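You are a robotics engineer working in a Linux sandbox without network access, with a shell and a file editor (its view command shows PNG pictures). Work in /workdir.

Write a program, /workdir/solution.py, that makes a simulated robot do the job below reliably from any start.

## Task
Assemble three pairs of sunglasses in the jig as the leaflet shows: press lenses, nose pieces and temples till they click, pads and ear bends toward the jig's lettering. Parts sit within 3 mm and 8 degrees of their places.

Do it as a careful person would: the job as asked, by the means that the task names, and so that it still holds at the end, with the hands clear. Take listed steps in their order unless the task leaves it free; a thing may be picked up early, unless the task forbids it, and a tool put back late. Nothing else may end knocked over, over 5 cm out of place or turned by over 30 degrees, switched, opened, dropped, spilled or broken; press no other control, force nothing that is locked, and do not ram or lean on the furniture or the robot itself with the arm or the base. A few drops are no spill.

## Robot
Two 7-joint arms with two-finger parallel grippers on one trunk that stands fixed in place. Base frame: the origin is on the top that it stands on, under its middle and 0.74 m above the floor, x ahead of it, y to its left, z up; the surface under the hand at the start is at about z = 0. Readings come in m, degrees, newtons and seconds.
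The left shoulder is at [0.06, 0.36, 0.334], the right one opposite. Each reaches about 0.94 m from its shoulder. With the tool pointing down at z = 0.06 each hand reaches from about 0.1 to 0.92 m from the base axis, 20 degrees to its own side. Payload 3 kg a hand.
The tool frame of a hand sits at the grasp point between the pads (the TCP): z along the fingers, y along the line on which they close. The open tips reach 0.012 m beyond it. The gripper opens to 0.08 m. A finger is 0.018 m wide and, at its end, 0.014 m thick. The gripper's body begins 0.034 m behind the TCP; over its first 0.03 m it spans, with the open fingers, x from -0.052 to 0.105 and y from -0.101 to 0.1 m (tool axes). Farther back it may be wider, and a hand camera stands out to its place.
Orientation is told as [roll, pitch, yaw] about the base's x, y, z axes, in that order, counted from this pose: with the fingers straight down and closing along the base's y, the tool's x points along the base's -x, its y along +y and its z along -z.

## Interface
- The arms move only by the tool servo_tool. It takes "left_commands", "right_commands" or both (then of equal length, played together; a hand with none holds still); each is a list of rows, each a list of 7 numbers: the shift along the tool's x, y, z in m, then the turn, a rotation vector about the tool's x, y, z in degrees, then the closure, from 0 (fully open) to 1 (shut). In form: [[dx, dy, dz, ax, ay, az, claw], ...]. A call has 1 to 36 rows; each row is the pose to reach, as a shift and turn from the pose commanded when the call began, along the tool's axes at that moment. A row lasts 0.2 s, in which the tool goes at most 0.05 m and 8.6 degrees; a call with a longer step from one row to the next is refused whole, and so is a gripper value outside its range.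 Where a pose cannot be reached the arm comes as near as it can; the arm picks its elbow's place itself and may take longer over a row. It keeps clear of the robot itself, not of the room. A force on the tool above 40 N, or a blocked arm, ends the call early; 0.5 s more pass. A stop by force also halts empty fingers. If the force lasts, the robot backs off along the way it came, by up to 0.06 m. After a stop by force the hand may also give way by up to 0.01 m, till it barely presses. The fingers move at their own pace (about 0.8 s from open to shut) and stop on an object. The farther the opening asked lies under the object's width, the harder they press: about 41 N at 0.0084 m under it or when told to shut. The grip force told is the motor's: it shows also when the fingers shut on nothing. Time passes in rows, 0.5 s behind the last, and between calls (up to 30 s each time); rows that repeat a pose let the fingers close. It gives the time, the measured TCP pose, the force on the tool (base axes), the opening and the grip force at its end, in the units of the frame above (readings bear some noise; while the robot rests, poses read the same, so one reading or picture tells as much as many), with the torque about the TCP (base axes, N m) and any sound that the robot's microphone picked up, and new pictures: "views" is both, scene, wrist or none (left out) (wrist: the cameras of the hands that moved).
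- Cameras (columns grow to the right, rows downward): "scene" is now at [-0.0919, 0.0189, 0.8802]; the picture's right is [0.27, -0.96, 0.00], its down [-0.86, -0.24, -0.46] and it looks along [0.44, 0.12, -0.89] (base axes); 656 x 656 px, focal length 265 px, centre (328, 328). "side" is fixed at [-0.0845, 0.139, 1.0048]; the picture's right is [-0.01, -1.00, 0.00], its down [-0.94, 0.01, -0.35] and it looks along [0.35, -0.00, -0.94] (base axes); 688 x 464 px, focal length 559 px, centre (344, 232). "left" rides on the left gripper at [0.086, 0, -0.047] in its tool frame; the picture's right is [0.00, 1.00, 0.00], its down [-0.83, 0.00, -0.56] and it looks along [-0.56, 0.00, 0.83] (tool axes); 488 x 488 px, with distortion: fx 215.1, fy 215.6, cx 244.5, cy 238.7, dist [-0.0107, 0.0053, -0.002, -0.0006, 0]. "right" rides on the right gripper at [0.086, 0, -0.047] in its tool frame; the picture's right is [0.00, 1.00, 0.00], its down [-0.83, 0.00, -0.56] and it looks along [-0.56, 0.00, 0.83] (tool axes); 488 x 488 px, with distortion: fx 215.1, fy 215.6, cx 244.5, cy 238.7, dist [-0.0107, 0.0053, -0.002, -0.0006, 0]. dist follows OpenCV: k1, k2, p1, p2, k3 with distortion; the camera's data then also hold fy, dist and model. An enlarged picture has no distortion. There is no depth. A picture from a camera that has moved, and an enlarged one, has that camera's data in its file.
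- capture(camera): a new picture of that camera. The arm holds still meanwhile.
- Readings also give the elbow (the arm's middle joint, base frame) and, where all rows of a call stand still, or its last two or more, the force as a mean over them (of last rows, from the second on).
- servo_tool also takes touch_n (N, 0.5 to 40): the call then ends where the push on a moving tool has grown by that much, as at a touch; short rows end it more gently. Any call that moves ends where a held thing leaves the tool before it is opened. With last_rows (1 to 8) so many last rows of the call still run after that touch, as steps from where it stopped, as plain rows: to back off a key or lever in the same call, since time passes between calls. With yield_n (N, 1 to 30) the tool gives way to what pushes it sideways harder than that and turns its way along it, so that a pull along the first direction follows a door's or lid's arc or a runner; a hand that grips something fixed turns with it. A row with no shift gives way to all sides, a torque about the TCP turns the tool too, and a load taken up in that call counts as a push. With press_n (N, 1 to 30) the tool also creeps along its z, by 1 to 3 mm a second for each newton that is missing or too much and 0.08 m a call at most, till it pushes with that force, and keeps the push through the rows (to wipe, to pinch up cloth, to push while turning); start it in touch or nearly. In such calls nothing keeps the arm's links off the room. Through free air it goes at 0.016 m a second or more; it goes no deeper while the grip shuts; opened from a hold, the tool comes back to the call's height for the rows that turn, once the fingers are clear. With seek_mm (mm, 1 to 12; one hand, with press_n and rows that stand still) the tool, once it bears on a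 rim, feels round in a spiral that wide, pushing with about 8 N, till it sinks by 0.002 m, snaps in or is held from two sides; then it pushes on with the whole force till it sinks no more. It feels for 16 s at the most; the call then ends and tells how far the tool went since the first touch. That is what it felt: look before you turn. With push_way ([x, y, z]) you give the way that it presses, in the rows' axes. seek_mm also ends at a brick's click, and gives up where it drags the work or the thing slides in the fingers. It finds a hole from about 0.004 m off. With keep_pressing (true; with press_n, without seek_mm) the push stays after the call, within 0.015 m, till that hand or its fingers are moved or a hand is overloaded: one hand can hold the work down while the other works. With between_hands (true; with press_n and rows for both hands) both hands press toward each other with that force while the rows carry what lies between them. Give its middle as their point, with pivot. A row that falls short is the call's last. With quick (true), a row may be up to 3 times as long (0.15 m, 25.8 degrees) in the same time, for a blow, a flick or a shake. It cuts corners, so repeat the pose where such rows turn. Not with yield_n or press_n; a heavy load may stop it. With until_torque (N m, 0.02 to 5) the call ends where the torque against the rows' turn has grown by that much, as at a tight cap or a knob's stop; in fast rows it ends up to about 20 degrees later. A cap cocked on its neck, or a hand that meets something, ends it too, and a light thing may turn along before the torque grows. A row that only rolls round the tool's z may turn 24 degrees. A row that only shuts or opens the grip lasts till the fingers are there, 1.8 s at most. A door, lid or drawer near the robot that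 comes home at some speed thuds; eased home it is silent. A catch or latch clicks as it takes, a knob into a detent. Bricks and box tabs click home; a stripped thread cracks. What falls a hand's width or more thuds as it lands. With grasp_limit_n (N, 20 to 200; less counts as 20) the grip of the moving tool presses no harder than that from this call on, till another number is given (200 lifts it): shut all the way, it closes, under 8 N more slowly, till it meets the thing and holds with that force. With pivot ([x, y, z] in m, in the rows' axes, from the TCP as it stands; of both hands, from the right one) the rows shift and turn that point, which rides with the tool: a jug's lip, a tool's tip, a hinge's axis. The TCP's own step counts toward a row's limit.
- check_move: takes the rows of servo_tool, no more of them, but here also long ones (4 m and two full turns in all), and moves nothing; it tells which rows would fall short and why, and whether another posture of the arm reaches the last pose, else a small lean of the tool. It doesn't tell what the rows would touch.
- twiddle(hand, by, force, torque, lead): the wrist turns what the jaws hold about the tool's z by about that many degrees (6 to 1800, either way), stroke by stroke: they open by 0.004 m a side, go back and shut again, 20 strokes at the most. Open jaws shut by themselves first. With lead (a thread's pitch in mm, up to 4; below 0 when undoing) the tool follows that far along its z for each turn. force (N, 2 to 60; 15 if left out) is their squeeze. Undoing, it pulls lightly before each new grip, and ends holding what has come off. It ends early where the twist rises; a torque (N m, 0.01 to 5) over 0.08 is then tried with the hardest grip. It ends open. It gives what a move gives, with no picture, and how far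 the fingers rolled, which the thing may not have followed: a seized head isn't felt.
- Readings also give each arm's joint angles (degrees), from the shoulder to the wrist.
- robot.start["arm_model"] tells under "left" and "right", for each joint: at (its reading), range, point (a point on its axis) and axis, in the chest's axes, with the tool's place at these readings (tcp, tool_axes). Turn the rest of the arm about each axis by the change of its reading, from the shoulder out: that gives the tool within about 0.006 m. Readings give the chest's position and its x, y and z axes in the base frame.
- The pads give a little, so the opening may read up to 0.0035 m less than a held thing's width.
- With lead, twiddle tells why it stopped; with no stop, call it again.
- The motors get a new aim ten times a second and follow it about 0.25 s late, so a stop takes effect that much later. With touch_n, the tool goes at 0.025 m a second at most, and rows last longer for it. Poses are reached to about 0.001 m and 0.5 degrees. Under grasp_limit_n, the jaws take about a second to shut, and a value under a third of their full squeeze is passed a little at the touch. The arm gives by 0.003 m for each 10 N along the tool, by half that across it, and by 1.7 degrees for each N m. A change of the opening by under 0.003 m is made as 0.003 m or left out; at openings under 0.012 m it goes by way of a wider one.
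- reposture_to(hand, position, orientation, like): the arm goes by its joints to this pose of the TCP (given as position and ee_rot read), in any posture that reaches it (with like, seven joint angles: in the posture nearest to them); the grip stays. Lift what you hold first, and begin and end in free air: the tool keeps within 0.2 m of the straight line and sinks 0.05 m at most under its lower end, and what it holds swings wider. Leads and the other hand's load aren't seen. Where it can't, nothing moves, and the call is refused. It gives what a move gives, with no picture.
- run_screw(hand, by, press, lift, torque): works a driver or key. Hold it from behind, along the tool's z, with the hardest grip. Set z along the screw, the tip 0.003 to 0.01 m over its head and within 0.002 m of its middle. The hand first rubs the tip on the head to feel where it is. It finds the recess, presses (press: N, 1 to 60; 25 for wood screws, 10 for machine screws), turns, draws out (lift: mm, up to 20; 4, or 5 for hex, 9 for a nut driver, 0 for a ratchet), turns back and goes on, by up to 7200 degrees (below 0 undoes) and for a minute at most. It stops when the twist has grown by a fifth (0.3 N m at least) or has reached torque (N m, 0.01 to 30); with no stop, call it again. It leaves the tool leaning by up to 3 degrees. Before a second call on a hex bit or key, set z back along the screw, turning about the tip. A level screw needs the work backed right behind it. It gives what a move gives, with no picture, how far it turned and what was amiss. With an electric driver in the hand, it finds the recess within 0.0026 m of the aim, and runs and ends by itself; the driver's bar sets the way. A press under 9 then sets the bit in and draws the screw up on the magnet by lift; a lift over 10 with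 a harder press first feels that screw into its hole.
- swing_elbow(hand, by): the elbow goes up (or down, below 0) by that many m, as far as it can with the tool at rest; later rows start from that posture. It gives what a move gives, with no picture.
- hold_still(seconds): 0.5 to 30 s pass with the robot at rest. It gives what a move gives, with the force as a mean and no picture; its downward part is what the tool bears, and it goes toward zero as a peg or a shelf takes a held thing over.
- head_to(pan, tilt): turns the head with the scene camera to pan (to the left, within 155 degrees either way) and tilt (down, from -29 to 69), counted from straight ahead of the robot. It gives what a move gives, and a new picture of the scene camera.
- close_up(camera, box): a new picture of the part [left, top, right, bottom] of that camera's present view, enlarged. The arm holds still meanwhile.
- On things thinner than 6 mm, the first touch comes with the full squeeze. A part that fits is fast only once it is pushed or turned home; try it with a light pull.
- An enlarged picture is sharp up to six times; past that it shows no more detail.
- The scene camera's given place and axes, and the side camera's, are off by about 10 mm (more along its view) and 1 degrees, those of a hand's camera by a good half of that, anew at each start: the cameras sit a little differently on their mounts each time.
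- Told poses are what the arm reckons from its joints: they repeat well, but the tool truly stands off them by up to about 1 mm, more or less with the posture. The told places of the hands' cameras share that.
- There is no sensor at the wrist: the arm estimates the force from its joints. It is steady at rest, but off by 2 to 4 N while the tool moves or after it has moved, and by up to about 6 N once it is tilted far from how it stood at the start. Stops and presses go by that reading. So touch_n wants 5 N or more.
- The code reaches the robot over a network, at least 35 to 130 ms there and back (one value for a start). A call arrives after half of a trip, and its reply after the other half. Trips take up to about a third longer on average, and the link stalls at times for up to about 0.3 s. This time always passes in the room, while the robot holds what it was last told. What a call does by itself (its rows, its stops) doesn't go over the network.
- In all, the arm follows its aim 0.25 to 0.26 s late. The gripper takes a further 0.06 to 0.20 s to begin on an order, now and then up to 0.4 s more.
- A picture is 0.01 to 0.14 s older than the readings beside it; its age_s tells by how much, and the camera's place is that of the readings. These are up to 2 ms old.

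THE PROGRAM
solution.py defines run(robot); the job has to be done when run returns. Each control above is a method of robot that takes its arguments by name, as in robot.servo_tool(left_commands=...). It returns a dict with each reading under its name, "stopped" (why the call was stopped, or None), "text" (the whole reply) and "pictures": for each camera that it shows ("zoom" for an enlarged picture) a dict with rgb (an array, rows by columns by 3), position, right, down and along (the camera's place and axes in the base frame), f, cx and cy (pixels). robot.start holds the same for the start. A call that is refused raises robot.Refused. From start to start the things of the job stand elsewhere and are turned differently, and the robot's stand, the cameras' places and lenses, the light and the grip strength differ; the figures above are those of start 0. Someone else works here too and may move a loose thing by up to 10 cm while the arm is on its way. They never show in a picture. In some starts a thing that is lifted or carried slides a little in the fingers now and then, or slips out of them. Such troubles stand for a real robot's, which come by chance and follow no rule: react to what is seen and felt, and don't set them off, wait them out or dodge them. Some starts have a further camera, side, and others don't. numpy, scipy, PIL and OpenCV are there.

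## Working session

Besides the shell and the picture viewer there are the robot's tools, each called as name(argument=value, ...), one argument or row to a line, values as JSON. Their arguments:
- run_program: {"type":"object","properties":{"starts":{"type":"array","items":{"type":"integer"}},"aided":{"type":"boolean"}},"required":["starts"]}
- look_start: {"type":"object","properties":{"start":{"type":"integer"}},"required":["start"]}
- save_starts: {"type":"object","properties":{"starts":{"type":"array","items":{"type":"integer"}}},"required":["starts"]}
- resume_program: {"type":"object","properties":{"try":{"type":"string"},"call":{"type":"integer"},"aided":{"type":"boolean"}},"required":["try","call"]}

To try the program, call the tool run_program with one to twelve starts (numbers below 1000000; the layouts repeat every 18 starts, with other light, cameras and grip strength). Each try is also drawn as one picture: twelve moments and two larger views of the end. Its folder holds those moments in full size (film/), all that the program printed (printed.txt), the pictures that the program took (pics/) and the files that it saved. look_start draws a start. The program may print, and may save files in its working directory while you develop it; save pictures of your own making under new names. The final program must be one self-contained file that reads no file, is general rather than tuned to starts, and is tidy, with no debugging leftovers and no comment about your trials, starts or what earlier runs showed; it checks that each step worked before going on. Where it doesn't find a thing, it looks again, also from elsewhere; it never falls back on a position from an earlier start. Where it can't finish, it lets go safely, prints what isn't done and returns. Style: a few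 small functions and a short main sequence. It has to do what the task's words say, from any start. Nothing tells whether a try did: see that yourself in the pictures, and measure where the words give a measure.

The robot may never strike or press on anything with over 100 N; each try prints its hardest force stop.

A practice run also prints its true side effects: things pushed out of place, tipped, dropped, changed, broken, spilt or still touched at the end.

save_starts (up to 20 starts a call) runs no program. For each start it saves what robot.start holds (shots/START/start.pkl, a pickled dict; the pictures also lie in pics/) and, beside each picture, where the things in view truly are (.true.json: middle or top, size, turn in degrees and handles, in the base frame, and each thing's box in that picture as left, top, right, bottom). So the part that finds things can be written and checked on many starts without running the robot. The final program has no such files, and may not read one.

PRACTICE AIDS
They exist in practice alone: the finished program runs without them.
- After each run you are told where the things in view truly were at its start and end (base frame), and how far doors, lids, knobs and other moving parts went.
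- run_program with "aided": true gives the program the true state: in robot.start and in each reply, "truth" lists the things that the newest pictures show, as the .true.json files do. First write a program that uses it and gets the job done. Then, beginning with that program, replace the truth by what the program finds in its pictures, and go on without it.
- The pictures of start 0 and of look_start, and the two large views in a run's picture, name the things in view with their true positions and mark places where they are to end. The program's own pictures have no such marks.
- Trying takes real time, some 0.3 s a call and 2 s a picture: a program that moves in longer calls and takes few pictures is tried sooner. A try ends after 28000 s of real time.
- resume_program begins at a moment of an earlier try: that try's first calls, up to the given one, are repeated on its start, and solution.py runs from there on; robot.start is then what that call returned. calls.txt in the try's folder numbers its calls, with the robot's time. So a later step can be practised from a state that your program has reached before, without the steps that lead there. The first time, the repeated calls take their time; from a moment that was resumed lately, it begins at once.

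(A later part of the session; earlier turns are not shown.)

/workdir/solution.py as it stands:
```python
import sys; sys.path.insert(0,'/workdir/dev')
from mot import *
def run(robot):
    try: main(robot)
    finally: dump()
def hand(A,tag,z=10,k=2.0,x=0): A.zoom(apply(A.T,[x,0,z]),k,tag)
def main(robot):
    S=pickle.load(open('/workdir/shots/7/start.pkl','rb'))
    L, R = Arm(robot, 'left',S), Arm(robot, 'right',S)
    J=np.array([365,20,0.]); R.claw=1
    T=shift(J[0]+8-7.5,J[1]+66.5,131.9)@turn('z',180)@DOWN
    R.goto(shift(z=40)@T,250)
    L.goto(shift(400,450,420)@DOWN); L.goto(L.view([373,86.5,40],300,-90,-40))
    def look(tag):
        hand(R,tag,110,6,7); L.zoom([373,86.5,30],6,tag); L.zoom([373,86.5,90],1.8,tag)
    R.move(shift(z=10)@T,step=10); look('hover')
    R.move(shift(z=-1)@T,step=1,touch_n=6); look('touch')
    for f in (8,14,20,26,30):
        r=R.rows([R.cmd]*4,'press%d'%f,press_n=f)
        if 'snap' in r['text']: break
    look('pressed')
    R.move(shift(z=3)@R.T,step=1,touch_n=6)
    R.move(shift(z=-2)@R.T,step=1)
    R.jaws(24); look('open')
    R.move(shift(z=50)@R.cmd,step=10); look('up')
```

```bash
cd /workdir; ls; cat build.sh; wc -l src/*; cat src/10_geometry.py src/20_shapes.py
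```

```text
build.sh
dev
pics
runs
shots
solution.py
src
start0
tmp
#!/bin/bash
# build.sh [dev]: joins src/*.py into sol.py (for offline tests) and, with an argument, into solution.py
cd /workdir; cat src/*.py > dev/sol.py
[ "$1" = final ] && cp dev/sol.py solution.py
[ "$1" = dev ] && cat dev/sol.py dev/hooks.py > solution.py
exit 0
   60 src/10_geometry.py
  166 src/20_shapes.py
  216 src/30_vision.py
  122 src/40_parts.py
  183 src/50_arm.py
  125 src/60_plan.py
  872 total
"""Assemble three pairs of sunglasses in the jig.

Lengths are in mm, angles in degrees, and poses are 4x4 matrices in the base frame.
"""
from collections import namedtuple
from itertools import islice

import cv2
import numpy as np
from scipy import fft
from scipy.optimize import least_squares
from scipy.spatial import KDTree
from scipy.spatial.transform import Rotation

inv, norm = np.linalg.inv, np.linalg.norm
rng = np.random.default_rng(0)


# ---------------------------------------------------------------- poses

def frame(place=(0, 0, 0), axes=np.eye(3)):
    pose = np.zeros(np.shape(place)[:-1] + (4, 4))
    pose[..., :3, :3], pose[..., :3, 3], pose[..., 3, 3] = axes, place, 1
    return pose


def shift(x=0, y=0, z=0):
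    return frame((x, y, z))


def turn(axes, *angles):
    return frame(axes=Rotation.from_euler(axes, np.squeeze(angles), degrees=True).as_matrix())


def twist(pose):
    """A pose as six numbers: its shift and its rotation vector."""
    angles = Rotation.from_matrix(pose[..., :3, :3]).as_rotvec(degrees=True)
    return np.concatenate([pose[..., :3, 3], angles], -1)


def untwist(six):
    six = np.array(six, float)
    return frame(six[..., :3], Rotation.from_rotvec(six[..., 3:], degrees=True).as_matrix())


def apply(pose, points):
    return np.atleast_2d(points) @ np.swapaxes(pose[..., :3, :3], -1, -2) + pose[..., None, :3, 3]


def unit(vectors):
    return vectors / (norm(vectors, axis=-1, keepdims=True) + 1e-12)


def place(pose):
    return pose[..., :3, 3]


DOWN = turn('y', 180)


# ---------------------------------------------------------------- shapes

def rectangle(x, y, z, half_x, half_y):
    return np.array([(x + i * half_x, y + j * half_y, z) for i, j in ((-1, -1), (1, -1), (1, 1), (-1, 1))])


def oval(x, y, z, half_x, half_y, power=2, offset=0, count=40):
    """A superellipse, moved outward by an offset."""
    angles = np.arange(count) * 2 * np.pi / count
    ray = np.c_[np.cos(angles), np.sin(angles)]
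    rim = ray / norm(ray, power, axis=1)[:, None] * (half_x, half_y)
    outward = unit(np.sign(ray) * np.abs(ray) ** (power - 1) / (half_x, half_y))
    return np.c_[rim + offset * outward + (x, y), np.full(count, z)]


def solid(rings):
    """Closes a stack of rings at both ends. A list of rings that ends as it began is closed already."""
    rings = np.array(rings, float)
    caps = np.broadcast_to(rings.mean(1, keepdims=True), rings.shape)
    return np.concatenate([caps[:1], rings, caps[-1:]])


def box(x0, x1, y0, y1, z0, z1):
    return solid([rectangle((x0 + x1) / 2, (y0 + y1) / 2, z, abs(x1 - x0) / 2, abs(y1 - y0) / 2) for z in (z0, z1)])


def lathe(x, y, profile, count=20):
    return [oval(x, y, z, radius, radius, count=count) for radius, z in profile]


class Shape:
    """The surface of a rigid thing, made of stacks of rings."""

    def __init__(self, *stacks):
        quads, edges = [], []
        for stack in map(np.array, stacks):
            a, d = stack[:-1], stack[1:]
            b, c = np.roll(a, -1, 1), np.roll(d, -1, 1)
            normal = unit(np.cross(c - a, d - b))
            quads.append(np.stack([a, b, c, d, normal], 2).reshape(-1, 5, 3))
            for end, axis in ((b, 0), (d, 1)):
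                edges.append(np.stack([a, end, normal, np.roll(normal, 1, axis)], 2).reshape(-1, 4, 3))
        self.quads, self.edges = np.vstack(quads), np.vstack(edges)
        triangles = np.vstack([self.quads[:, [0, 1, 2]], self.quads[:, [0, 2, 3]]])
        areas = norm(np.cross(triangles[:, 1] - triangles[:, 0], triangles[:, 2] - triangles[:, 0]), axis=1) / 2
        self.triangles, self.areas = triangles[areas > 1e-6], areas[areas > 1e-6]
        corners = self.quads[:, 0]
        self.middle = (corners.min(0) + corners.max(0)) / 2
        self.radius = norm(corners - self.middle, axis=1).max()

    def cloud(self, step):
        """Points about a step apart on the surface."""
        points = []
        for a, b, c, d, _ in self.quads:
            u = np.linspace(0, 1, int(max(norm(b - a), norm(c - d)) / step) + 2)[:, None, None]
            v = np.linspace(0, 1, int(max(norm(d - a), norm(c - b)) / step) + 2)[:, None]
            points.append(((a + (b - a) * u) * (1 - v) + (d + (c - d) * u) * v).reshape(-1, 3))
        points = np.vstack(points)
        return points[np.unique(np.round(points / step), axis=0, return_index=True)[1]]

    def hides(self, points, eye):
        """Tells which points lie behind this shape as seen from the eye."""
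        rays = self.triangles - eye
        rays = rays[np.linalg.det(rays) < -1e-6]
        sight = points - eye
        weights = inv(rays.transpose(0, 2, 1)).astype(np.float32) @ sight.T.astype(np.float32)
        return ((weights.min(1) > -1e-6) & (weights.sum(1) > 1 + 0.2 / norm(sight, axis=1))).any(0)

    def outline(self, eye, count):
        """Points on the creases and contours that the eye sees, and the edges' directions there."""
        start, end, left, right = self.edges.transpose(1, 0, 2)
        facing = [((eye - start) * normal).sum(1) > 0 for normal in (left, right)]
        seen = (facing[0] != facing[1]) | (facing[0] & ((left * right).sum(1) < 0.8))
        start, along = start[seen], (end - start)[seen]
        lengths = np.r_[0, np.cumsum(norm(along, axis=1))]
        marks = (np.arange(count) + 0.5) / count * lengths[-1]
        k = np.searchsorted(lengths, marks) - 1
        points = start[k] + unit(along[k]) * (marks - lengths[k])[:, None]
        seen = ~self.hides(points, eye)
        return points[seen], unit(along[k])[seen]

    def skin(self, eye, count):
        """Points on the faces that the eye sees, evenly spread over its view."""
        views = np.maximum(-np.linalg.det(self.triangles - eye), 0)
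        k = np.searchsorted(np.cumsum(views), (np.arange(count) + 0.5) / count * views.sum())
        points = (self.triangles[k] * rng.dirichlet((2, 2, 2), count)[:, :, None]).sum(1)
        return points[~self.hides(points, eye)]


def front_shape(lens):
    """Face down on z = 0, brow toward +x."""
    rim = [(3.2, 0), (4, 1.1), (4, 5.5), (3.3, 6.4), (1.5, 6.4), (.3, 4.7), (.3, 2.6), (-1.3, 2.6), (-1.3, 0), (3.2, 0)]
    socket = [(0, 6.5, 5), (12.4, 6.5, 5), (12.4, 4.55, 3.05), (10.9, 3.15, 1.65), (3, 3.15, 1.65)]
    return Shape(*[[oval(0, y, z, *lens, offset) for offset, z in rim] for y in (-33, 33)],
                 *[solid([rectangle(8, y, *level) for level in socket]) for y in (-66.5, 66.5)],
                 box(4, 12, -12, 12, 1.5, 5.4), solid(lathe(8, 0, [(1.8, 4), (1.8, 9.8), (.9, 10.8)], 12)))


def lens_shape(lens):
    """The lower side of its edge on z = 0, bulging downward."""
    half_x, half_y, power = lens
    levels = [(.5, -1.5), (1, 0), (1, 2), (.5, .5)]
    return Shape(solid([oval(0, 0, z, half_x * size, half_y * size, power) for size, z in levels]))


def nose_shape():
    """The middle of its hub at the origin, pads toward -x."""
    hub = lathe(0, 0, [(5.5, -4.8), (5.5, 4.8), (3.2, 4.8), (2, 3.6), (2, -3.6), (3.2, -4.8), (5.5, -4.8)])
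    pad = [(-4.8, .6), (-4.2, 0), (4.2, 0), (4.8, .6)]
    return Shape(hub, *[apply(turn('z', -17.6 * side),
                              solid([oval(-10.2, 3.6 * side, z, 7.1 - cut, 1.72 - cut, 8, 0, 16) for z, cut in pad]))
                        for side in (-1, 1)])


def temple_shape():
    """Upright, its shoulder at the origin, the ear bend toward -x."""
    shaft = [(0, 0, 4.8), (0, 24, 4.8), (0, 60, 3.45), (0, 88, 3), (-4, 101, 3.4), (-12.5, 116, 4.6),
             (-25, 133, 5.4), (-30, 138.2, 2.6)]
    return Shape(solid([rectangle(x, 0, z, half, 2) for x, z, half in shaft]), box(-5.2, 5.2, -2.3, 2.3, 3.2, 6.4),
                 solid([rectangle(0, 0, z, 3 - cut, 1.5 - cut) for z, cut in ((-6.6, .8), (-5.6, 0), (0, 0))]))


def finger_solids(opening):
    """Both fingers in the tool frame: pad, backing and shank."""
    tip = [(-5.5, 8.8), (8.7, 8.8), (10.6, 7.9), (12, 5.5)]
    sections = [[(z, half, inner, outer) for z, half in tip] for inner, outer in ((0, 9.5), (9.5, 14.5))]
    sections.append([(-37, 10.5, 17.8, 27), (-24, 10, 17.8, 26.7), (-5.5, 8.8, 8.4, 15.7)])
    return [solid([rectangle(0, side * (opening + inner + outer) / 2, z, half, (outer - inner) / 2)
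                   for z, half, inner, outer in section]) for section in sections for side in (-1, 1)]


def jig_solids():
    """The jig's plate with its three nests, its lettering toward -x."""
    solids = [box(-117.4, 117.4, -97.4, 97.4, 0, 8)]
    for row in ROWS.values():
        solids.append(box(row - 16, row + 18, -76, 76, 8, 13))
        for side in (-1, 1):
            end = shift(row + 8) @ turn('z', 90 - 90 * side)
            walls = [[rectangle(0, 77 - half, z, 12, half) for z, half in ((8, 2.6), (17.4, 2.6), (20.4, 1.35))]]
            walls += [[rectangle(x * (12 - half), 68.2, z, half, 3.8) for z, half in ((8, 2.6), (17.4, 2.6), (20.4, 1.3))]
                      for x in (-1, 1)]
            solids += [apply(end, solid(rings)) for rings in walls + [lathe(0, 88, [(6, 8), (6, 8.5)])]]
    return solids


def tray_solids():
    """The trays and the temple rack beside the jig."""
    solids = [box(-111.5, 111.5, 130, 269, 0, 6), box(-111.5, 111.5, -323, -128, 0, 6), box(-123, 123, 313, 356, 0, 6)]
    for row in ROWS.values():
        solids += [box(row - 11, row + 11, 134, 266, 6, 18), box(row - 13, row + 13, -306, -282, 6, 12)]
        solids += [solid(lathe(row, y, [(11, 6), (11, 22)])) for y in (-160, -232)]
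    return solids


ROWS = {'cream': -72, 'red': 0, 'black': 72}
LENSES = {'cream': (17, 24, 2), 'red': (22.5, 22.5, 2), 'black': (19, 24, 3.9)}
RACK = [shift(x, 335, 12.5) @ turn('z', -90) @ turn('y', -3) for x in range(-100, 101, 40)]
JIG = Shape(*jig_solids())
NESTS = Shape(*[box(row - 10, row + 12, -55, 55, 12.9, 13) for row in ROWS.values()])
HOLDERS = Shape(*[box(x - 7, x + 7, 325, 345, 6, 32) for x in place(np.array(RACK))[:, 0]])
STATION = Shape(*jig_solids(), *tray_solids())
LEAFLET = Shape(apply(turn('z', 3), solid([rectangle(268, 20, 0, 115, 215), rectangle(370, 20, 215, 13, 215)])))
SURROUNDINGS = Shape(box(-140, 130, -700, -445, 0, 8), box(-115, 115, -700, -465, 0, 170),
                     box(385, 390, -700, 640, 0, 500), box(-400, 390, 640, 645, 0, 500))
```

```bash
cd /workdir; cat src/30_vision.py src/40_parts.py
```

```text
# ---------------------------------------------------------------- vision

class Picture:
    """An image, its pinhole camera, the colour it gives to grey, and the (shape, pose) pairs in its way."""

    def __init__(self, image, camera, focal, centre, grey=160, blockers=()):
        self.image, self.camera, self.focal, self.centre = image, camera, focal, centre
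        self.grey, self.blockers = grey, blockers

    def project(self, points):
        local = (points - place(self.camera)) @ self.camera[:3, :3]
        return local[..., :2] / np.maximum(local[..., 2:], 1) * self.focal + self.centre

    def shows(self, points):
        pixels = self.project(points)
        seen = ((pixels > 3) & (pixels < np.array(self.image.shape[1::-1]) - 4)).all(1)
        for shape, pose in self.blockers:
            seen &= ~shape.hides(apply(inv(pose), points), place(inv(pose) @ self.camera))
        return seen

    def around(self, point, radius, grain):
        """The part round a point, turned to face it and resampled to a grain in mm a pixel."""
        sight = point - place(self.camera)
        right = unit(np.cross(self.camera[:3, 1], sight))
        axes = np.c_[right, np.cross(unit(sight), right), unit(sight)]
        return self.warped(axes, norm(sight) / grain, np.full(2, radius / grain), np.full(2, int(2 * radius / grain)))

    def warped(self, axes, focal, centre, size):
        """The view from the same place with other axes and another lens."""
        def lens(f, c):
            return np.array([[f, 0, c[0]], [0, f, c[1]], [0, 0, 1]])
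        fine = int(np.clip(np.ceil(self.focal / focal), 1, 6))
        mapping = lens(focal * fine, (centre + .5) * fine - .5) @ axes.T @ self.camera[:3, :3]
        image = cv2.warpPerspective(self.image, mapping @ inv(lens(self.focal, self.centre)), tuple(size * fine),
                                    flags=cv2.INTER_LINEAR, borderMode=cv2.BORDER_REPLICATE)
        image = cv2.resize(image, tuple(size), interpolation=cv2.INTER_AREA)
        return Picture(image, frame(place(self.camera), axes), focal, centre, self.grey)

    def from_above(self, point, size, grain):
        """A map of the level square round a point, in which things keep their size wherever they lie."""
        sight = (point - place(self.camera)) @ DOWN[:3, :3] / grain
        return self.warped(DOWN[:3, :3], sight[2], size / 2 - sight[:2], np.full(2, size))

    def tones(self):
        return cv2.GaussianBlur(np.sqrt(self.image.astype(np.float32)), (0, 0), 0.9)

    def edge_field(self):
        """For each pixel a complex number: how surely an edge runs there, at twice the angle of its normal."""
        tones = self.tones()
        slope = cv2.Sobel(tones, cv2.CV_32F, 1, 0, scale=1 / 8) + 1j * cv2.Sobel(tones, cv2.CV_32F, 0, 1, scale=1 / 8)
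        field = (slope ** 2).sum(2)
        strength = np.sqrt(np.abs(field))
        return field / (strength + 1e-6) / (strength + 0.3)


def sample(image, pixels):
    rows, columns = (np.clip(pixels[..., k] + .5, 0, image.shape[1 - k] - 1).astype(int) for k in (1, 0))
    return image[rows, columns]


def seen_outline(shape, pose, picture, count):
    points, along = shape.outline(place(inv(pose) @ picture.camera), count)
    seen = picture.shows(apply(pose, points))
    return points[seen], along[seen]


def edge_pixels(picture, poses, points, along):
    """Where edge points fall in the picture, and their normals there as complex numbers."""
    pixels = picture.project(apply(poses, points))
    tangent = (picture.project(apply(poses, points + along / 10)) - pixels) @ (1, 1j)
    return pixels, 1j * tangent / (np.abs(tangent) + 1e-9)


def doubt(pose, picture, spread):
    """The covariance of a pose from its spread along and about its axes, and along the line of sight."""
    sight = np.r_[unit(place(inv(pose) @ picture.camera)), 0, 0, 0] * spread[6]
    return np.diag(np.square(spread[:6])) + np.outer(sight, sight)


def climb(shape, guess, pictures, spread, grains):
    """Improves a rough pose by drawing many round it and following those that best lie on edges."""
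    centred = guess @ shift(*shape.middle)
    mean, scatter = np.zeros(6), doubt(centred, pictures[0], spread)
    prior, margin = inv(scatter), 2.5 * np.trace(scatter[:3, :3]) ** .5
    pose = guess
    for grain in grains:
        views = []
        for picture in pictures:
            patch = picture.around(apply(pose, shape.middle)[0], 1.1 * shape.radius + margin, grain)
            views.append((patch, patch.edge_field(), seen_outline(shape, pose, picture, 200)))
        for _ in range(4):
            steps = rng.multivariate_normal(mean, scatter, 200)
            poses = centred @ untwist(steps) @ shift(*-shape.middle)
            scores = -0.002 * (steps @ prior * steps).sum(1)
            for patch, field, outline in views:
                pixels, normals = edge_pixels(patch, poses, *outline)
                scores += (sample(field, pixels) * normals.conj() ** 2).real.sum(1) / 150 / len(views)
            best = steps[np.argsort(-scores)[:16]]
            mean, scatter = best.mean(0), 0.7 * np.cov(best.T) + 0.3 * scatter
        pose = centred @ untwist(mean) @ shift(*-shape.middle)
    return pose


def nearest_edges(tones, pixels, normals, reach):
    """Along each normal, the distance to the likeliest edge within about reach pixels, and a weight for it."""
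    steps = np.arange(-2 * reach - 2, 2 * reach + 2.1, .5)
    line = (pixels @ (1, 1j))[:, None] + normals[:, None] * steps
    values = cv2.remap(tones, line.real.astype(np.float32), line.imag.astype(np.float32), cv2.INTER_CUBIC,
                       borderMode=cv2.BORDER_REPLICATE)
    slope = norm(values[:, 2:] - values[:, :-2], axis=2)
    before, here, after, steps = slope[:, :-2], slope[:, 1:-1], slope[:, 2:], steps[2:-2]
    merit = (here >= before) * (here > after) * np.minimum(here, .6) * np.exp(-(steps / reach) ** 2 / 2)
    best = np.arange(len(merit)), merit.argmax(1)
    nudge = (before - after)[best] / np.minimum((before - 2 * here + after)[best], -1e-9) / 4
    return steps[best[1]] + np.clip(nudge, -.5, .5), np.clip((merit[best] - .06) / .3, 0, 1)


def polish(shape, guess, pictures, spread, grain):
    """Fits the shape's edges to the nearest edges in the pictures."""
    centred = guess @ shift(*shape.middle)
    patches = [picture.around(place(centred), 1.15 * shape.radius + 5, grain) for picture in pictures]
    tones = [patch.tones() for patch in patches]
    step, prior = np.zeros(6), 3 * inv(doubt(centred, pictures[0], spread))
    for reach in (3, 2.5, 2, 1.5, 1.5):
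        poses = centred @ untwist(step + np.eye(7, 6, -1) / 100) @ shift(*-shape.middle)
        table = np.zeros((0, 8))
        for picture, patch, tone in zip(pictures, patches, tones):
            pixels, normals = edge_pixels(patch, poses, *seen_outline(shape, poses[0], picture, 400))
            if normals.size:
                slopes = ((pixels[1:] - pixels[0]) @ (1, 1j) * normals[0].conj()).real * 100
                table = np.vstack([table, np.column_stack([*slopes, *nearest_edges(tone, pixels[0], normals[0], reach)])])
        slopes, gaps, weights, change = table[:, :6], table[:, 6], table[:, 7], np.zeros(6)
        for _ in range(6):
            trust = weights / (1 + (2 * (gaps - slopes @ change) / reach) ** 2)
            change = np.linalg.solve(slopes.T * trust @ slopes + prior, slopes.T * trust @ gaps - prior @ step)
        step += change
    return centred @ untwist(step) @ shift(*-shape.middle)


def fit(shape, guess, pictures, spread, grain):
    """The pose near a guess that suits the pictures best."""
    rough = climb(shape, guess, pictures, spread, (4 * grain, 2.5 * grain, 1.5 * grain))
    return polish(shape, rough, pictures, spread, grain)


def support(shape, pose, picture, grain):
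    """From 0 to 1, how well the picture shows the shape's edges on all of its sides."""
    patch = picture.around(apply(pose, shape.middle)[0], 1.15 * shape.radius + 5, grain)
    pixels, normals = edge_pixels(patch, pose, *seen_outline(shape, pose, picture, 400))
    if len(pixels) < 30:
        return 0
    gaps, weights = nearest_edges(patch.tones(), pixels, normals, 1.5)
    found = weights / (1 + gaps ** 2) * (np.cos(np.angle(sample(patch.edge_field(), pixels) / normals ** 2)) > .6)
    outward = normals * np.sign(((pixels - patch.centre) @ (1, 1j) / normals).real)
    sides = (np.angle(outward) / np.pi * 3 + 3).astype(int) % 6
    counts = np.bincount(sides)
    return np.exp(np.average(np.log(np.bincount(sides, found) / (counts + 1e-9) + .02), weights=np.minimum(counts, 12)))


def solve_mount(jig, jig_views, finger_view):
    """The error in a camera's told place, and the jig's pose, from (told camera, fitted pose) pairs."""
    def gaps(view, pose, mount, marks):
        camera, seen = view
        a, b = apply(inv(camera) @ seen, marks), apply(inv(camera @ mount) @ pose, marks)
        return ((a[:, :2] / a[:, 2:] - b[:, :2] / b[:, 2:]) * a[:, 2:]).ravel()

    def residuals(x):
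        mount, pose = untwist(x[:6]), jig @ untwist([*x[6:9], 0, 0, x[9]])
        pads = np.vstack([rectangle(0, 0, z, 9, 25) for z in (-5, 12)])
        return np.concatenate([*[gaps(view, pose, mount, rectangle(0, 0, 10, 110, 90)) for view in jig_views],
                               4 * gaps(finger_view, np.eye(4), mount, pads), x[:6] * np.repeat([.03, .3], 3)])

    x = least_squares(residuals, np.zeros(10), loss='soft_l1', f_scale=.4).x
    return untwist(x[:6]), jig @ untwist([*x[6:9], 0, 0, x[9]])


def skin_colours(shape, pose, picture, count=150):
    points = apply(pose, shape.skin(place(inv(pose) @ picture.camera), count))
    return sample(picture.image, picture.project(points[picture.shows(points)]))


def likeness(colours, grey, tint):
    """How well colours suit a tint, which is a mean and a spread of log brightness, redness and blueness."""
    logs = np.log(colours / grey + .03).astype(np.float32)
    traits = logs @ np.array([[1 / 3, 1, 0], [1 / 3, -1, -1], [1 / 3, 0, 1]], np.float32)
    return np.exp(-(((traits - tint[0]) / tint[1]) ** 2).sum(-1) / 2).astype(np.float32)


def correlate(spectrum, pixels, values):
    """The mean of a map times the values at some pixels, for every shift of those pixels."""
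    template = np.zeros(spectrum.shape, np.complex64)
    columns, rows = np.round(pixels - len(spectrum) / 2).astype(int).T
    np.add.at(template, (rows, columns), values / len(pixels))
    return spectrum * fft.fft2(template).conj()


def matches(shape, tint, attitudes, picture, point, reach, grain):
    """Rough poses within reach of a point, from the best match of outline and colour on."""
    size = fft.next_fast_len(int(2 * (reach + 1.3 * shape.radius) / grain))
    view = picture.from_above(point, size, grain)
    edges = fft.fft2(view.edge_field().astype(np.complex64))
    colour = fft.fft2(likeness(view.image, picture.grey, tint))
    surround = correlate(colour, view.project(oval(*point, shape.radius, shape.radius)), -.4)
    poses, scores = frame(point) @ np.array(attitudes) @ shift(*-shape.middle), []
    for pose in poses:
        eye = place(inv(pose) @ view.camera)
        pixels, normals = edge_pixels(view, pose, *shape.outline(eye, int(12 * shape.radius / grain)))
        inside = correlate(colour, view.project(apply(pose, shape.skin(eye, 100))), .6)
        scores.append(fft.ifft2(correlate(edges, pixels, normals ** 2) + inside + surround).real)
    best, choice = np.max(scores, 0), np.argmax(scores, 0)
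    rows, columns = np.nonzero(best == cv2.dilate(best, np.ones((9, 9))))
    offsets = np.c_[size / 2 - columns, rows - size / 2, 0 * rows] * grain
    return [frame(offsets[k]) @ poses[choice[rows[k], columns[k]]] for k in np.argsort(-best[rows, columns])
            if np.abs(offsets[k]).max() <= reach]


# ---------------------------------------------------------------- the parts and their grips

Grip = namedtuple('Grip', 'pose opening width cost')
Seat = namedtuple('Seat', 'kind front pose')
TILTS = range(-40, 41, 10)


def tip_drop(tilt):
    """How far the rounded fingertips reach below the middle of the pads when the hand leans."""
    sine, cosine = np.sin(np.radians(abs(tilt))), np.cos(np.radians(tilt))
    return max(x * sine + z * cosine for x, z in ((5.5, 9), (7.9, 7.6), (8.8, 5.7)))


def grips(tips, opening, width, cost=0, tilts=TILTS):
    """Grips that close along the y of a frame, with the fingertips just down to its origin."""
    return [Grip(tips @ shift(z=tip_drop(tilt)) @ turn('y', tilt) @ turn('z', flip) @ DOWN @ shift(z=-3),
                 opening, width, cost + abs(tilt) / 40) for tilt in tilts for flip in (0, 180)]


def yaws(step, stop=360, rest=np.eye(4)):
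    return [turn('z', yaw) @ rest for yaw in range(0, stop, step)]


class Kind:
    """A sort of part: how it looks, how it may lie, how it is gripped and which turns leave it the same."""

    def __init__(self, name, count, shape, tint, attitudes, grips, twins=(), grain=.45, sure=.3, force=22):
        self.name, self.count, self.shape, self.tint, self.attitudes = name, count, shape, tint, attitudes
        self.grips, self.twins, self.grain, self.sure, self.force = grips, [np.eye(4), *twins], grain, sure, force
        self.cloud = shape.cloud(2)


class Part:
    def __init__(self, kind, pose, merit):
        self.kind, self.pose, self.merit, self.seat, self.home = kind, pose, merit, None, False

    def middle(self):
        return apply(self.pose, self.kind.shape.middle)[0]

    def cloud(self):
        return apply(self.pose, self.kind.cloud)


def front_kind(colour, tint):
    lens = LENSES[colour]
    bridge = 23.2 if colour == 'black' else 27.5
    choices = grips(shift(z=1.2), 52, bridge) + grips(shift(z=2.8), 52, bridge, 1.5)
    for y in (-33, 33):
        inner, outer = (oval(0, y, 1.2, *lens, offset, 8) for offset in (-1.3, 4))
        for a, b in zip(inner, outer):
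            if abs(a[0]) > 1:
                heading = np.degrees(np.arctan2(a[0] - b[0], b[1] - a[1]))
                choices += grips(frame((a + b) / 2) @ turn('z', heading), 15, 5.3, 4, (-25, 0, 25))
    return Kind(f'{colour} front', 1, front_shape(lens), tint, [yaws(5)], choices, sure=.27)


def lens_kind(colour, name, tint):
    half_x, half_y, _ = LENSES[colour]
    choices = (grips(shift(z=-.5) @ turn('z', 90), 2 * half_x + 12, 2 * half_x - 1)
               + grips(shift(z=-.5), 2 * half_y + 12, 2 * half_y - 1, 2))
    leans = [np.eye(4)] + [turn(axis, tilt) for axis in 'xy' for tilt in (-40, 40)]
    attitudes = [[lean @ yaw for yaw in yaws(180 if half_x == half_y else 30, 180)] for lean in leans]
    return Kind(f'{name} lens', 2, lens_shape(LENSES[colour]), tint, attitudes, choices, [turn('z', 180)], sure=.5)


def nose_kind():
    choices = []
    for over in (np.eye(4), turn('x', 180)):
        for side in (-1, 1):
            pad = over @ turn('z', -17.6 * side)
            choices += grips(pad @ shift(-8, -4.05 * side, -2.8), 30, 19) + grips(pad @ shift(-8, -4.05 * side), 26, 19, 1.5)
        lengthwise = over @ turn('z', -17.6) @ shift(-5.9, 4.6) @ turn('x', 90) @ turn('z', 90)
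        choices += grips(lengthwise, 33, 22.8, 2, (-40, -30, 30, 40))
    attitudes = [yaws(15), yaws(15, rest=turn('x', 90) @ turn('z', -17.6))]
    return Kind('nose piece', 3, nose_shape(), ((.25, .02, -.01), (.35, .08, .08)), attitudes, choices,
                [turn('x', 180)], grain=.23)


def temple_kind(colour, tint):
    choices = [grip for x, z, cost in ((-4, 94, 0), (-8, 101, .5), (-12.5, 107, 1))
               for grip in grips(shift(x, 0, z), 22, 4.5, cost, range(-50, 51, 10))]
    return Kind(f'{colour} temple', 2, temple_shape(), tint, [], choices, force=200)


TINTS = {'cream': ((-.08, .08, -.16), (.4, .1, .1)), 'red': ((-1.1, 1.05, -.08), (.5, .35, .2)),
         'black': ((-1.6, .1, -.1), (.5, .2, .2))}
FRONT = {colour: front_kind(colour, tint) for colour, tint in TINTS.items()}
TEMPLE = {colour: temple_kind(colour, tint) for colour, tint in TINTS.items()}
LENS = {'cream': lens_kind('cream', 'blue', ((-.7, -.25, .7), (.45, .3, .35))),
        'red': lens_kind('red', 'brown', ((-1, .45, -.45), (.4, .17, .17))),
        'black': lens_kind('black', 'green', ((-1, -.45, -.4), (.45, .25, .25)))}
NOSE = nose_kind()
STEPS = [[Seat(FRONT[c], None, shift(row, 0, 13)) for c, row in ROWS.items()],
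         [Seat(LENS[c], FRONT[c], shift(0, y, 2.6)) for c in ROWS for y in (-33, 33)],
         [Seat(NOSE, FRONT[c], shift(8, 0, 10.8)) for c in ROWS],
         [Seat(TEMPLE[c], FRONT[c], shift(8, y, 12.4)) for c in ROWS for y in (-66.5, 66.5)]]


def merit(kind, pose, pictures):
    """From 0 to 1, how well the pictures show a part of this kind at a pose."""
    marks = []
    for picture in pictures:
        colours = skin_colours(kind.shape, pose, picture)
        suits = likeness(colours, picture.grey, kind.tint).sum() / max(len(colours), 10)
        marks.append(support(kind.shape, pose, picture, max(kind.grain, .35)) * suits ** .5)
    return np.mean(marks)


def sightings(kind, pictures, point, reach, count, guesses=()):
    """The likeliest parts of a kind within reach of a point, the best first."""
    shape, picture = kind.shape, pictures[0]
    seeds, found = list(guesses), []
    for attitudes in kind.attitudes:
        rough = matches(shape, kind.tint, attitudes, picture, point, reach, 4 * kind.grain)
        seeds += [pose for pose in rough[:count + 6] if picture.shows(apply(pose, shape.middle))[0]][:count]
    for pose in seeds:
        if likeness(skin_colours(shape, pose, picture), picture.grey, kind.tint).sum() > 10:
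            pose = fit(shape, pose, pictures, (2, 2, 2, 15, 15, 6, 7), max(kind.grain, .35))
            found.append(Part(kind, pose, merit(kind, pose, pictures)))
    return sorted(found, key=lambda part: -part.merit)
```

```bash
cd /workdir; cat src/50_arm.py src/60_plan.py
```

```text
# ---------------------------------------------------------------- the arms

class Mishap(Exception):
    """A step did not go as meant."""


class Chain:
    """The kinematics of one arm."""

    def __init__(self, start, name):
        model = start['arm_model'][name]
        chest = frame(np.multiply(start['chest position'], 1000), np.transpose(start['chest axes']))
        self.points = apply(chest, np.multiply(model['point'], 1000))
        self.axes = unit(model['axis'] @ chest[:3, :3].T)
        self.tool = chest @ frame(np.multiply(model['tcp'], 1000), np.transpose(model['tool_axes']))
        self.rest = np.array(model['at'])
        self.low, self.high = np.transpose(model['range']) + [[4], [-4]]

    def forward(self, joints):
        """For rows of joint angles: the tool's poses, and points on and directions of the joints' axes."""
        turns = Rotation.from_rotvec((self.axes * (joints - self.rest)[:, :, None]).reshape(-1, 3), degrees=True)
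        axes, offset, points, ways = np.eye(3)[None].repeat(len(joints), 0), 0, [], []
        for point, axis, rotation in zip(self.points, self.axes, turns.as_matrix().reshape(-1, 7, 3, 3).swapaxes(0, 1)):
            points.append(axes @ point + offset)
            ways.append(axes @ axis)
            axes = axes @ rotation
            offset = points[-1] - axes @ point
        return frame(offset, axes) @ self.tool, np.stack(points, 1), np.stack(ways, 1)

    def solve(self, pose, joints, rounds=30):
        """Moves rows of joint angles toward a tool pose. Returns them, and which of them reach it."""
        for _ in range(rounds):
            tools, points, ways = self.forward(joints)
            angles = Rotation.from_matrix(pose[:3, :3] @ tools[:, :3, :3].swapaxes(1, 2)).as_rotvec()
            errors = np.c_[place(pose) - place(tools), 200 * angles]
            if np.abs(errors).max() < .5:
                break
            effects = np.concatenate([np.cross(ways, place(tools)[:, None] - points), 200 * ways], 2)
            weights = np.tile([1, 1, .3, 1, 1, 1, 1], (len(joints), 1))
            for _ in range(2):
                weighted = effects * weights[:, :, None]
                pulls = np.linalg.solve(weighted.swapaxes(1, 2) @ effects + 100 * np.eye(6), errors[:, :, None])
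                steps = np.degrees(weighted @ pulls)[:, :, 0]
                weights = np.where(np.where(steps < 0, joints <= self.low, joints >= self.high), .001, weights)
            joints = np.clip(joints + steps / np.maximum(1, np.abs(steps).max(1)[:, None] / 25), self.low, self.high)
        return joints, np.abs(errors).max(1) < 1

    def postures(self, pose):
        """Rows of joint angles that reach a tool pose."""
        sign, (x, y, _) = self.axes[0, 2], place(pose) - self.points[0]
        bends = [(0, 0, 40), (25, 0, 40), (-25, 0, 40), (0, 70, 15), (0, -70, 15)]
        bends += [(elbow, wrist, -15) for elbow in (-30, 0, 30) for wrist in (-140, 140)]
        seeds = np.array([(sign * np.degrees(np.arctan2(y, x)), 10, a, 130, b, c, 0) for a, b, c in bends])
        roll = inv(self.forward(seeds)[0]) @ pose
        seeds[:, 6] = (sign * np.degrees(np.arctan2(roll[:, 1, 0] - roll[:, 0, 1], roll[:, 0, 0] + roll[:, 1, 1]))
                       + 225) % 360 - 225
        joints, reached = self.solve(pose, seeds)
        return joints[reached]

    def strain(self, joints):
        """How awkward postures are: twisted, or near the joints' ends."""
        room = np.minimum(joints - self.low, self.high - joints)
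        return np.abs(joints[:, 4]) / 100 + np.abs(joints[:, 2]) / 60 + np.maximum(0, 1.5 - room / 8).sum(1)

    def bones(self, joints):
        """Points along the forearm and the wrist, for rows of joint angles."""
        points = self.forward(joints)[1]
        elbow, wrist, flange = points[:, 3], points[:, 4], points[:, 6]
        knuckle = flange + 107 * -self.forward(joints)[0][:, :3, 2]
        return np.stack([*np.linspace(elbow, wrist, 5), knuckle], 1)


def hand_boxes(narrow, wide):
    """The room that the hand takes with its jaws between two openings, as low and high corners in the tool frame."""
    boxes = [(-24, -105, -100, 24, 105, -32), (-36, -50, -110, 36, 50, -42), (-48, -48, -200, 48, 48, -97),
             (-56, -19, -88, -28, 19, -40), (30, -21, -103, 113, 21, -42)]
    for half, inner, outer, back, tip in ((5.5, 0, 14.5, 0, 12), (8.8, 0, 15, -7, 9.5), (10, 8, 21, -16, -6),
                                          (10.5, 13, 27, -37, -16)):
        near, far = narrow / 2 + inner, wide / 2 + outer
        boxes += [(-half, near, back, half, far, tip), (-half, -far, back, half, -near, tip)]
    return np.reshape(boxes, (-1, 2, 3))


def load_box(kind, in_hand):
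    points = apply(in_hand, kind.cloud)
    return np.array([[points.min(0), points.max(0)]])


class Arm:
    """One arm with its gripper and camera."""
    CAMERA = frame((86, 0, -47), [(0, -.827, -.562), (1, 0, 0), (0, -.562, .827)])

    def __init__(self, robot, name):
        self.robot, self.name, self.chain = robot, name, Chain(robot.start, name)
        self.lens = robot.start['pictures'][name]
        self.mount, self.grey, self.claw, self.held, self.in_hand = np.eye(4), 160, 0, None, None
        self.read(robot.start)
        self.aim = self.pose
        self.parking = shift(350, self.chain.points[0, 1], 700) @ DOWN
        postures = self.chain.postures(self.parking)
        self.parked = postures[self.chain.strain(postures).argmin()]

    def read(self, reply):
        self.pose = frame(np.multiply(reply[f'{self.name}_position'], 1000)) @ turn('xyz', *reply[f'{self.name}_ee_rot']) @ DOWN
        self.joints = np.array(reply[f'{self.name}_joint angles'])
        self.width, self.push = reply[f'{self.name}_gripper_width'] * 1000, reply[f'{self.name}_contact_force'][2]
        return reply

    def play(self, poses, **options):
        """Leads the tool through poses, one a row."""
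        rows = np.c_[twist(inv(self.aim) @ np.array(poses)) / ([1000] * 3 + [1] * 3), np.full(len(poses), self.claw)]
        reply = self.read(self.robot.servo_tool(**{f'{self.name}_commands': rows.tolist()}, **options))
        strayed = reply['stopped'] or norm(place(poses[-1]) - place(self.pose)) > 1.5
        self.aim = self.pose if strayed else poses[-1]
        return reply

    def glide(self, goal, step=12, **options):
        """Moves the tool in a straight line."""
        way = twist(inv(self.aim) @ goal)
        count = int(np.clip(np.ceil(max(norm(way[:3]) / step, norm(way[3:]) / 4)), 1, 35))
        return self.play([*self.aim @ untwist(np.linspace(0, way, count + 1)[1:]), goal], **options)

    def lower(self, goal):
        """Moves gently to a pose or a touch on the way. Returns how far above the pose the tool ends."""
        if self.aim[2, 3] - goal[2, 3] < 25 or not self.glide(shift(z=18) @ goal, 4, touch_n=8)['stopped']:
            self.glide(goal, 1.2, touch_n=6)
        return self.pose[2, 3] - goal[2, 3]

    def rise(self, height):
        """Lifts the tool straight up to a height."""
        for _ in range(2):
            if self.pose[2, 3] < height - 3:
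                self.glide(shift(z=height - self.aim[2, 3]) @ self.aim, 8)

    def jaws(self, opening, **options):
        claw = float(np.clip(1 - opening / 80, 0, 1))
        if claw != self.claw or options:
            self.claw = claw
            self.play([self.aim] * 2, **options)

    def press(self):
        """Pushes down harder and harder, then eases off. Tells whether something snapped."""
        way = (-self.aim[2, :3]).tolist()
        pushes = [dict(press_n=force, push_way=way) for force in (12, 18, 24, 30)] + [{}] * 4
        for options in pushes:
            reply = self.play([shift(z=0 if options else -1.2) @ self.aim] * 4, **options)
            snapped = 'snap' in reply['text']
            if snapped or reply['stopped']:
                break
        if self.push > 8:
            self.glide(shift(z=(self.push - 4) / 3) @ self.aim, 1.5)
        return snapped

    def swing(self, joints, pose=None):
        """Goes by the joints to a posture."""
        pose = self.chain.forward(joints[None])[0][0] if pose is None else pose
        angles = Rotation.from_matrix((pose @ DOWN)[:3, :3]).as_euler('xyz', degrees=True)
        reply = self.robot.reposture_to(hand=self.name, position=(place(pose) / 1000).tolist(),
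                                        orientation=angles.tolist(), like=joints.tolist())
        self.read(reply)
        self.aim = self.pose if reply['stopped'] else pose
        if reply['stopped']:
            raise Mishap(f'the {self.name} arm was stopped on its way')

    def boxes(self):
        hand = hand_boxes(self.width, self.width)
        return np.vstack([hand, load_box(self.held.kind, self.in_hand)]) if self.held else hand

    def snap(self, point=None, radius=0):
        """An enlarged picture of what lies within a radius of a point, or of the whole view."""
        lens, size = self.lens, len(self.lens['rgb'])
        corner, side = np.zeros(2), size
        if point is not None:
            local = apply(inv(self.pose @ self.CAMERA @ self.mount), point)[0]
            side = np.clip(2 * lens['f'] * radius * norm(local) / local[2] ** 2, size / 6, size)
            corner = np.clip(local[:2] / local[2] * lens['f'] + (lens['cx'], lens['cy']) - side / 2, 0, size - side)
        shot = self.robot.close_up(camera=self.name, box=[int(v) for v in (*corner, *corner + side)])['pictures']['zoom']
        axes = Rotation.from_matrix(np.transpose([shot['right'], shot['down'], shot['along']])).as_matrix()
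        hand = Shape(*finger_solids(self.width), box(-21, 21, -102, 102, -100, -36))
        return Picture(shot['rgb'], frame(np.multiply(shot['position'], 1000), axes) @ self.mount, shot['f'],
                       np.array([shot['cx'], shot['cy']]) - .5, self.grey, [(hand, self.pose)])


# ---------------------------------------------------------------- planning

Stop = namedtuple('Stop', 'arm pose hover joints')
CORNERS = np.indices((2, 2, 2)).reshape(3, -1).T


def clearance(poses, boxes, obstacles, cap=15):
    """For each pose of some boxes, their distance from the table and from obstacle points, up to a cap."""
    room = np.full(len(poses), float(cap))
    for low, high in boxes:
        corners = apply(poses, low + CORNERS * (high - low))
        room = np.minimum(room, corners[:, :, 2].min(1))
        near = obstacles[obstacles[:, 2] > corners[:, :, 2].min() - cap]
        near = near[((near > corners.min((0, 1)) - cap) & (near < corners.max((0, 1)) + cap)).all(1)]
        if len(near):
            beyond = np.abs(apply(shift(*-(low + high) / 2) @ inv(poses), near)) - (high - low) / 2
            room = np.minimum(room, (norm(np.maximum(beyond, 0), axis=2) + np.minimum(beyond.max(2), 0)).min(1))
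    return room


def arm_is_clear(arm, joints, obstacles):
    """For each row of joint angles, whether the forearm and wrist keep off the obstacles."""
    bones = arm.chain.bones(joints)
    tall = obstacles[(obstacles[:, 2] > 35) & (norm(obstacles[:, :2] - arm.chain.points[0, :2], axis=1) > 100)]
    return (bones[:, :, 2].min(1) > 100) & (KDTree(tall).query(bones, distance_upper_bound=70)[0].min(1) > 68)


def cheapest(options, price, enough=4):
    """Prices (estimate, option) pairs, the most hopeful first. Returns the best (cost, result), or None."""
    best, count = None, 0
    for estimate, option in sorted(options, key=lambda pair: pair[0]):
        if best and (count >= enough or estimate >= best[0]):
            break
        offer = price(option)
        if offer:
            count += 1
            if not best or estimate + offer[0] < best[0]:
                best = estimate + offer[0], offer[1]
    return best


def reach_estimate(arm, pose):
    """A rough cost of a tool pose, from its lean and its distance from the shoulder."""
    distance = norm((place(pose) - arm.chain.points[0])[:2])
    lean = np.degrees(np.arccos(np.clip(-pose[2, 2], -1, 1)))
    return lean / 25 + max(0, 330 - distance) / 60 + max(0, distance - 680) / 80


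def posture_for(arm, pose, hover, joints_before, obstacles):
    """The cheapest (cost, Stop) that lets the arm go straight between a hover pose and a pose."""
    if norm(place(pose) - arm.chain.points[0]) > 1000:
        return None
    high = arm.chain.postures(hover)
    if not len(high):
        return None
    low, reached = arm.chain.solve(pose, high)
    reached &= (np.abs(high - low).max(1) < 40) & arm_is_clear(arm, np.vstack([high, low]), obstacles).reshape(2, -1).all(0)
    if not reached.any():
        return None
    costs = (arm.chain.strain(high) + arm.chain.strain(low)) / 2 + np.abs(high - joints_before).max(1) / 300
    best = np.where(reached, costs, np.inf).argmin()
    return costs[best], Stop(arm, pose, hover, high[best])


def approach(arm, pose, kind, grip, joints_before, obstacles):
    """The cheapest (cost, Stop) for coming straight down to a pose where a part is taken or left."""
    hand, load = hand_boxes(grip.width, grip.opening), load_box(kind, inv(grip.pose))
    fit_at_pose = clearance(pose[None], hand, obstacles, 4)[0]
    if fit_at_pose < .2:
        return None
    line = frame(np.outer(np.arange(8, 210, 8), (0, 0, 1))) @ pose
    overhead = obstacles[obstacles[:, 2] > max(35, place(pose)[2] - 20)]
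    room = np.minimum(clearance(line, hand, obstacles), clearance(line, load, overhead))
    free = (np.minimum.accumulate(room) > .2) & (np.minimum(room, clearance(line, load, obstacles)) > 12)
    heights = np.nonzero(free[4:])[0] + 4
    offer = len(heights) and posture_for(arm, pose, line[heights[0]], joints_before, obstacles)
    return offer and (offer[0] + heights[0] / 15 + max(0, 1.5 - fit_at_pose) / 2, offer[1])


def routes(arm, goal):
    """Yields lists of postures that lead from the arm's present one to a goal, the plainest first."""
    def lifted(joints, height):
        pose = arm.chain.forward(joints[None])[0][0]
        return arm.chain.solve(shift(z=max(0, height - pose[2, 3])) @ pose, joints[None], 6)[0][0]

    start = arm.joints
    yield [goal]
    for height in (120, 220, 320, 420):
        yield [lifted(start, height), lifted(goal, height), goal]
    for _ in range(60):
        via = (start + goal) / 2 + rng.normal(size=7) * (25, 15, 15, 20, 15, 20, 15)
        via = lifted(np.clip(via, arm.chain.low, arm.chain.high), rng.uniform(150, 450))
        yield [lifted(start, rng.uniform(0, 350)), via, lifted(goal, rng.uniform(0, 350)), goal]


def waypoints(start, route, step):
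    """The postures along a route, at most a step apart in each joint but the last."""
    points = []
    for a, b in zip([start, *route], route):
        points += list(np.linspace(a, b, int(np.ceil(np.abs((b - a) * ([1] * 6 + [.6])).max() / step)) + 1)[1:])
    return np.reshape(points, (-1, 7))


def travel(stop, obstacles):
    """Takes the arm to the stop's hover pose by a way that is clear of the obstacles."""
    arm = stop.arm
    for attempt in range(6):
        ends = clearance(arm.chain.forward(np.array([arm.joints, stop.joints]))[0], arm.boxes(), obstacles)
        for route in islice(routes(arm, stop.joints), 2 * attempt, None):
            path = np.vstack([waypoints(arm.joints, route, 1.5), stop.joints])
            pieces = np.array_split(arm.chain.forward(path)[0], len(path) // 10 + 1)
            if (all(clearance(poses, arm.boxes(), obstacles).min() > min(ends.min() - 3, 10) for poses in pieces)
                    and arm_is_clear(arm, path, obstacles).all()):
                break
        else:
            break
        try:
            for joints in waypoints(arm.joints, route, 45)[:-1]:
                arm.swing(joints)
            return arm.swing(stop.joints, stop.hover)
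        except arm.robot.Refused:
            continue
    raise Mishap(f'the {arm.name} arm found no way')
```

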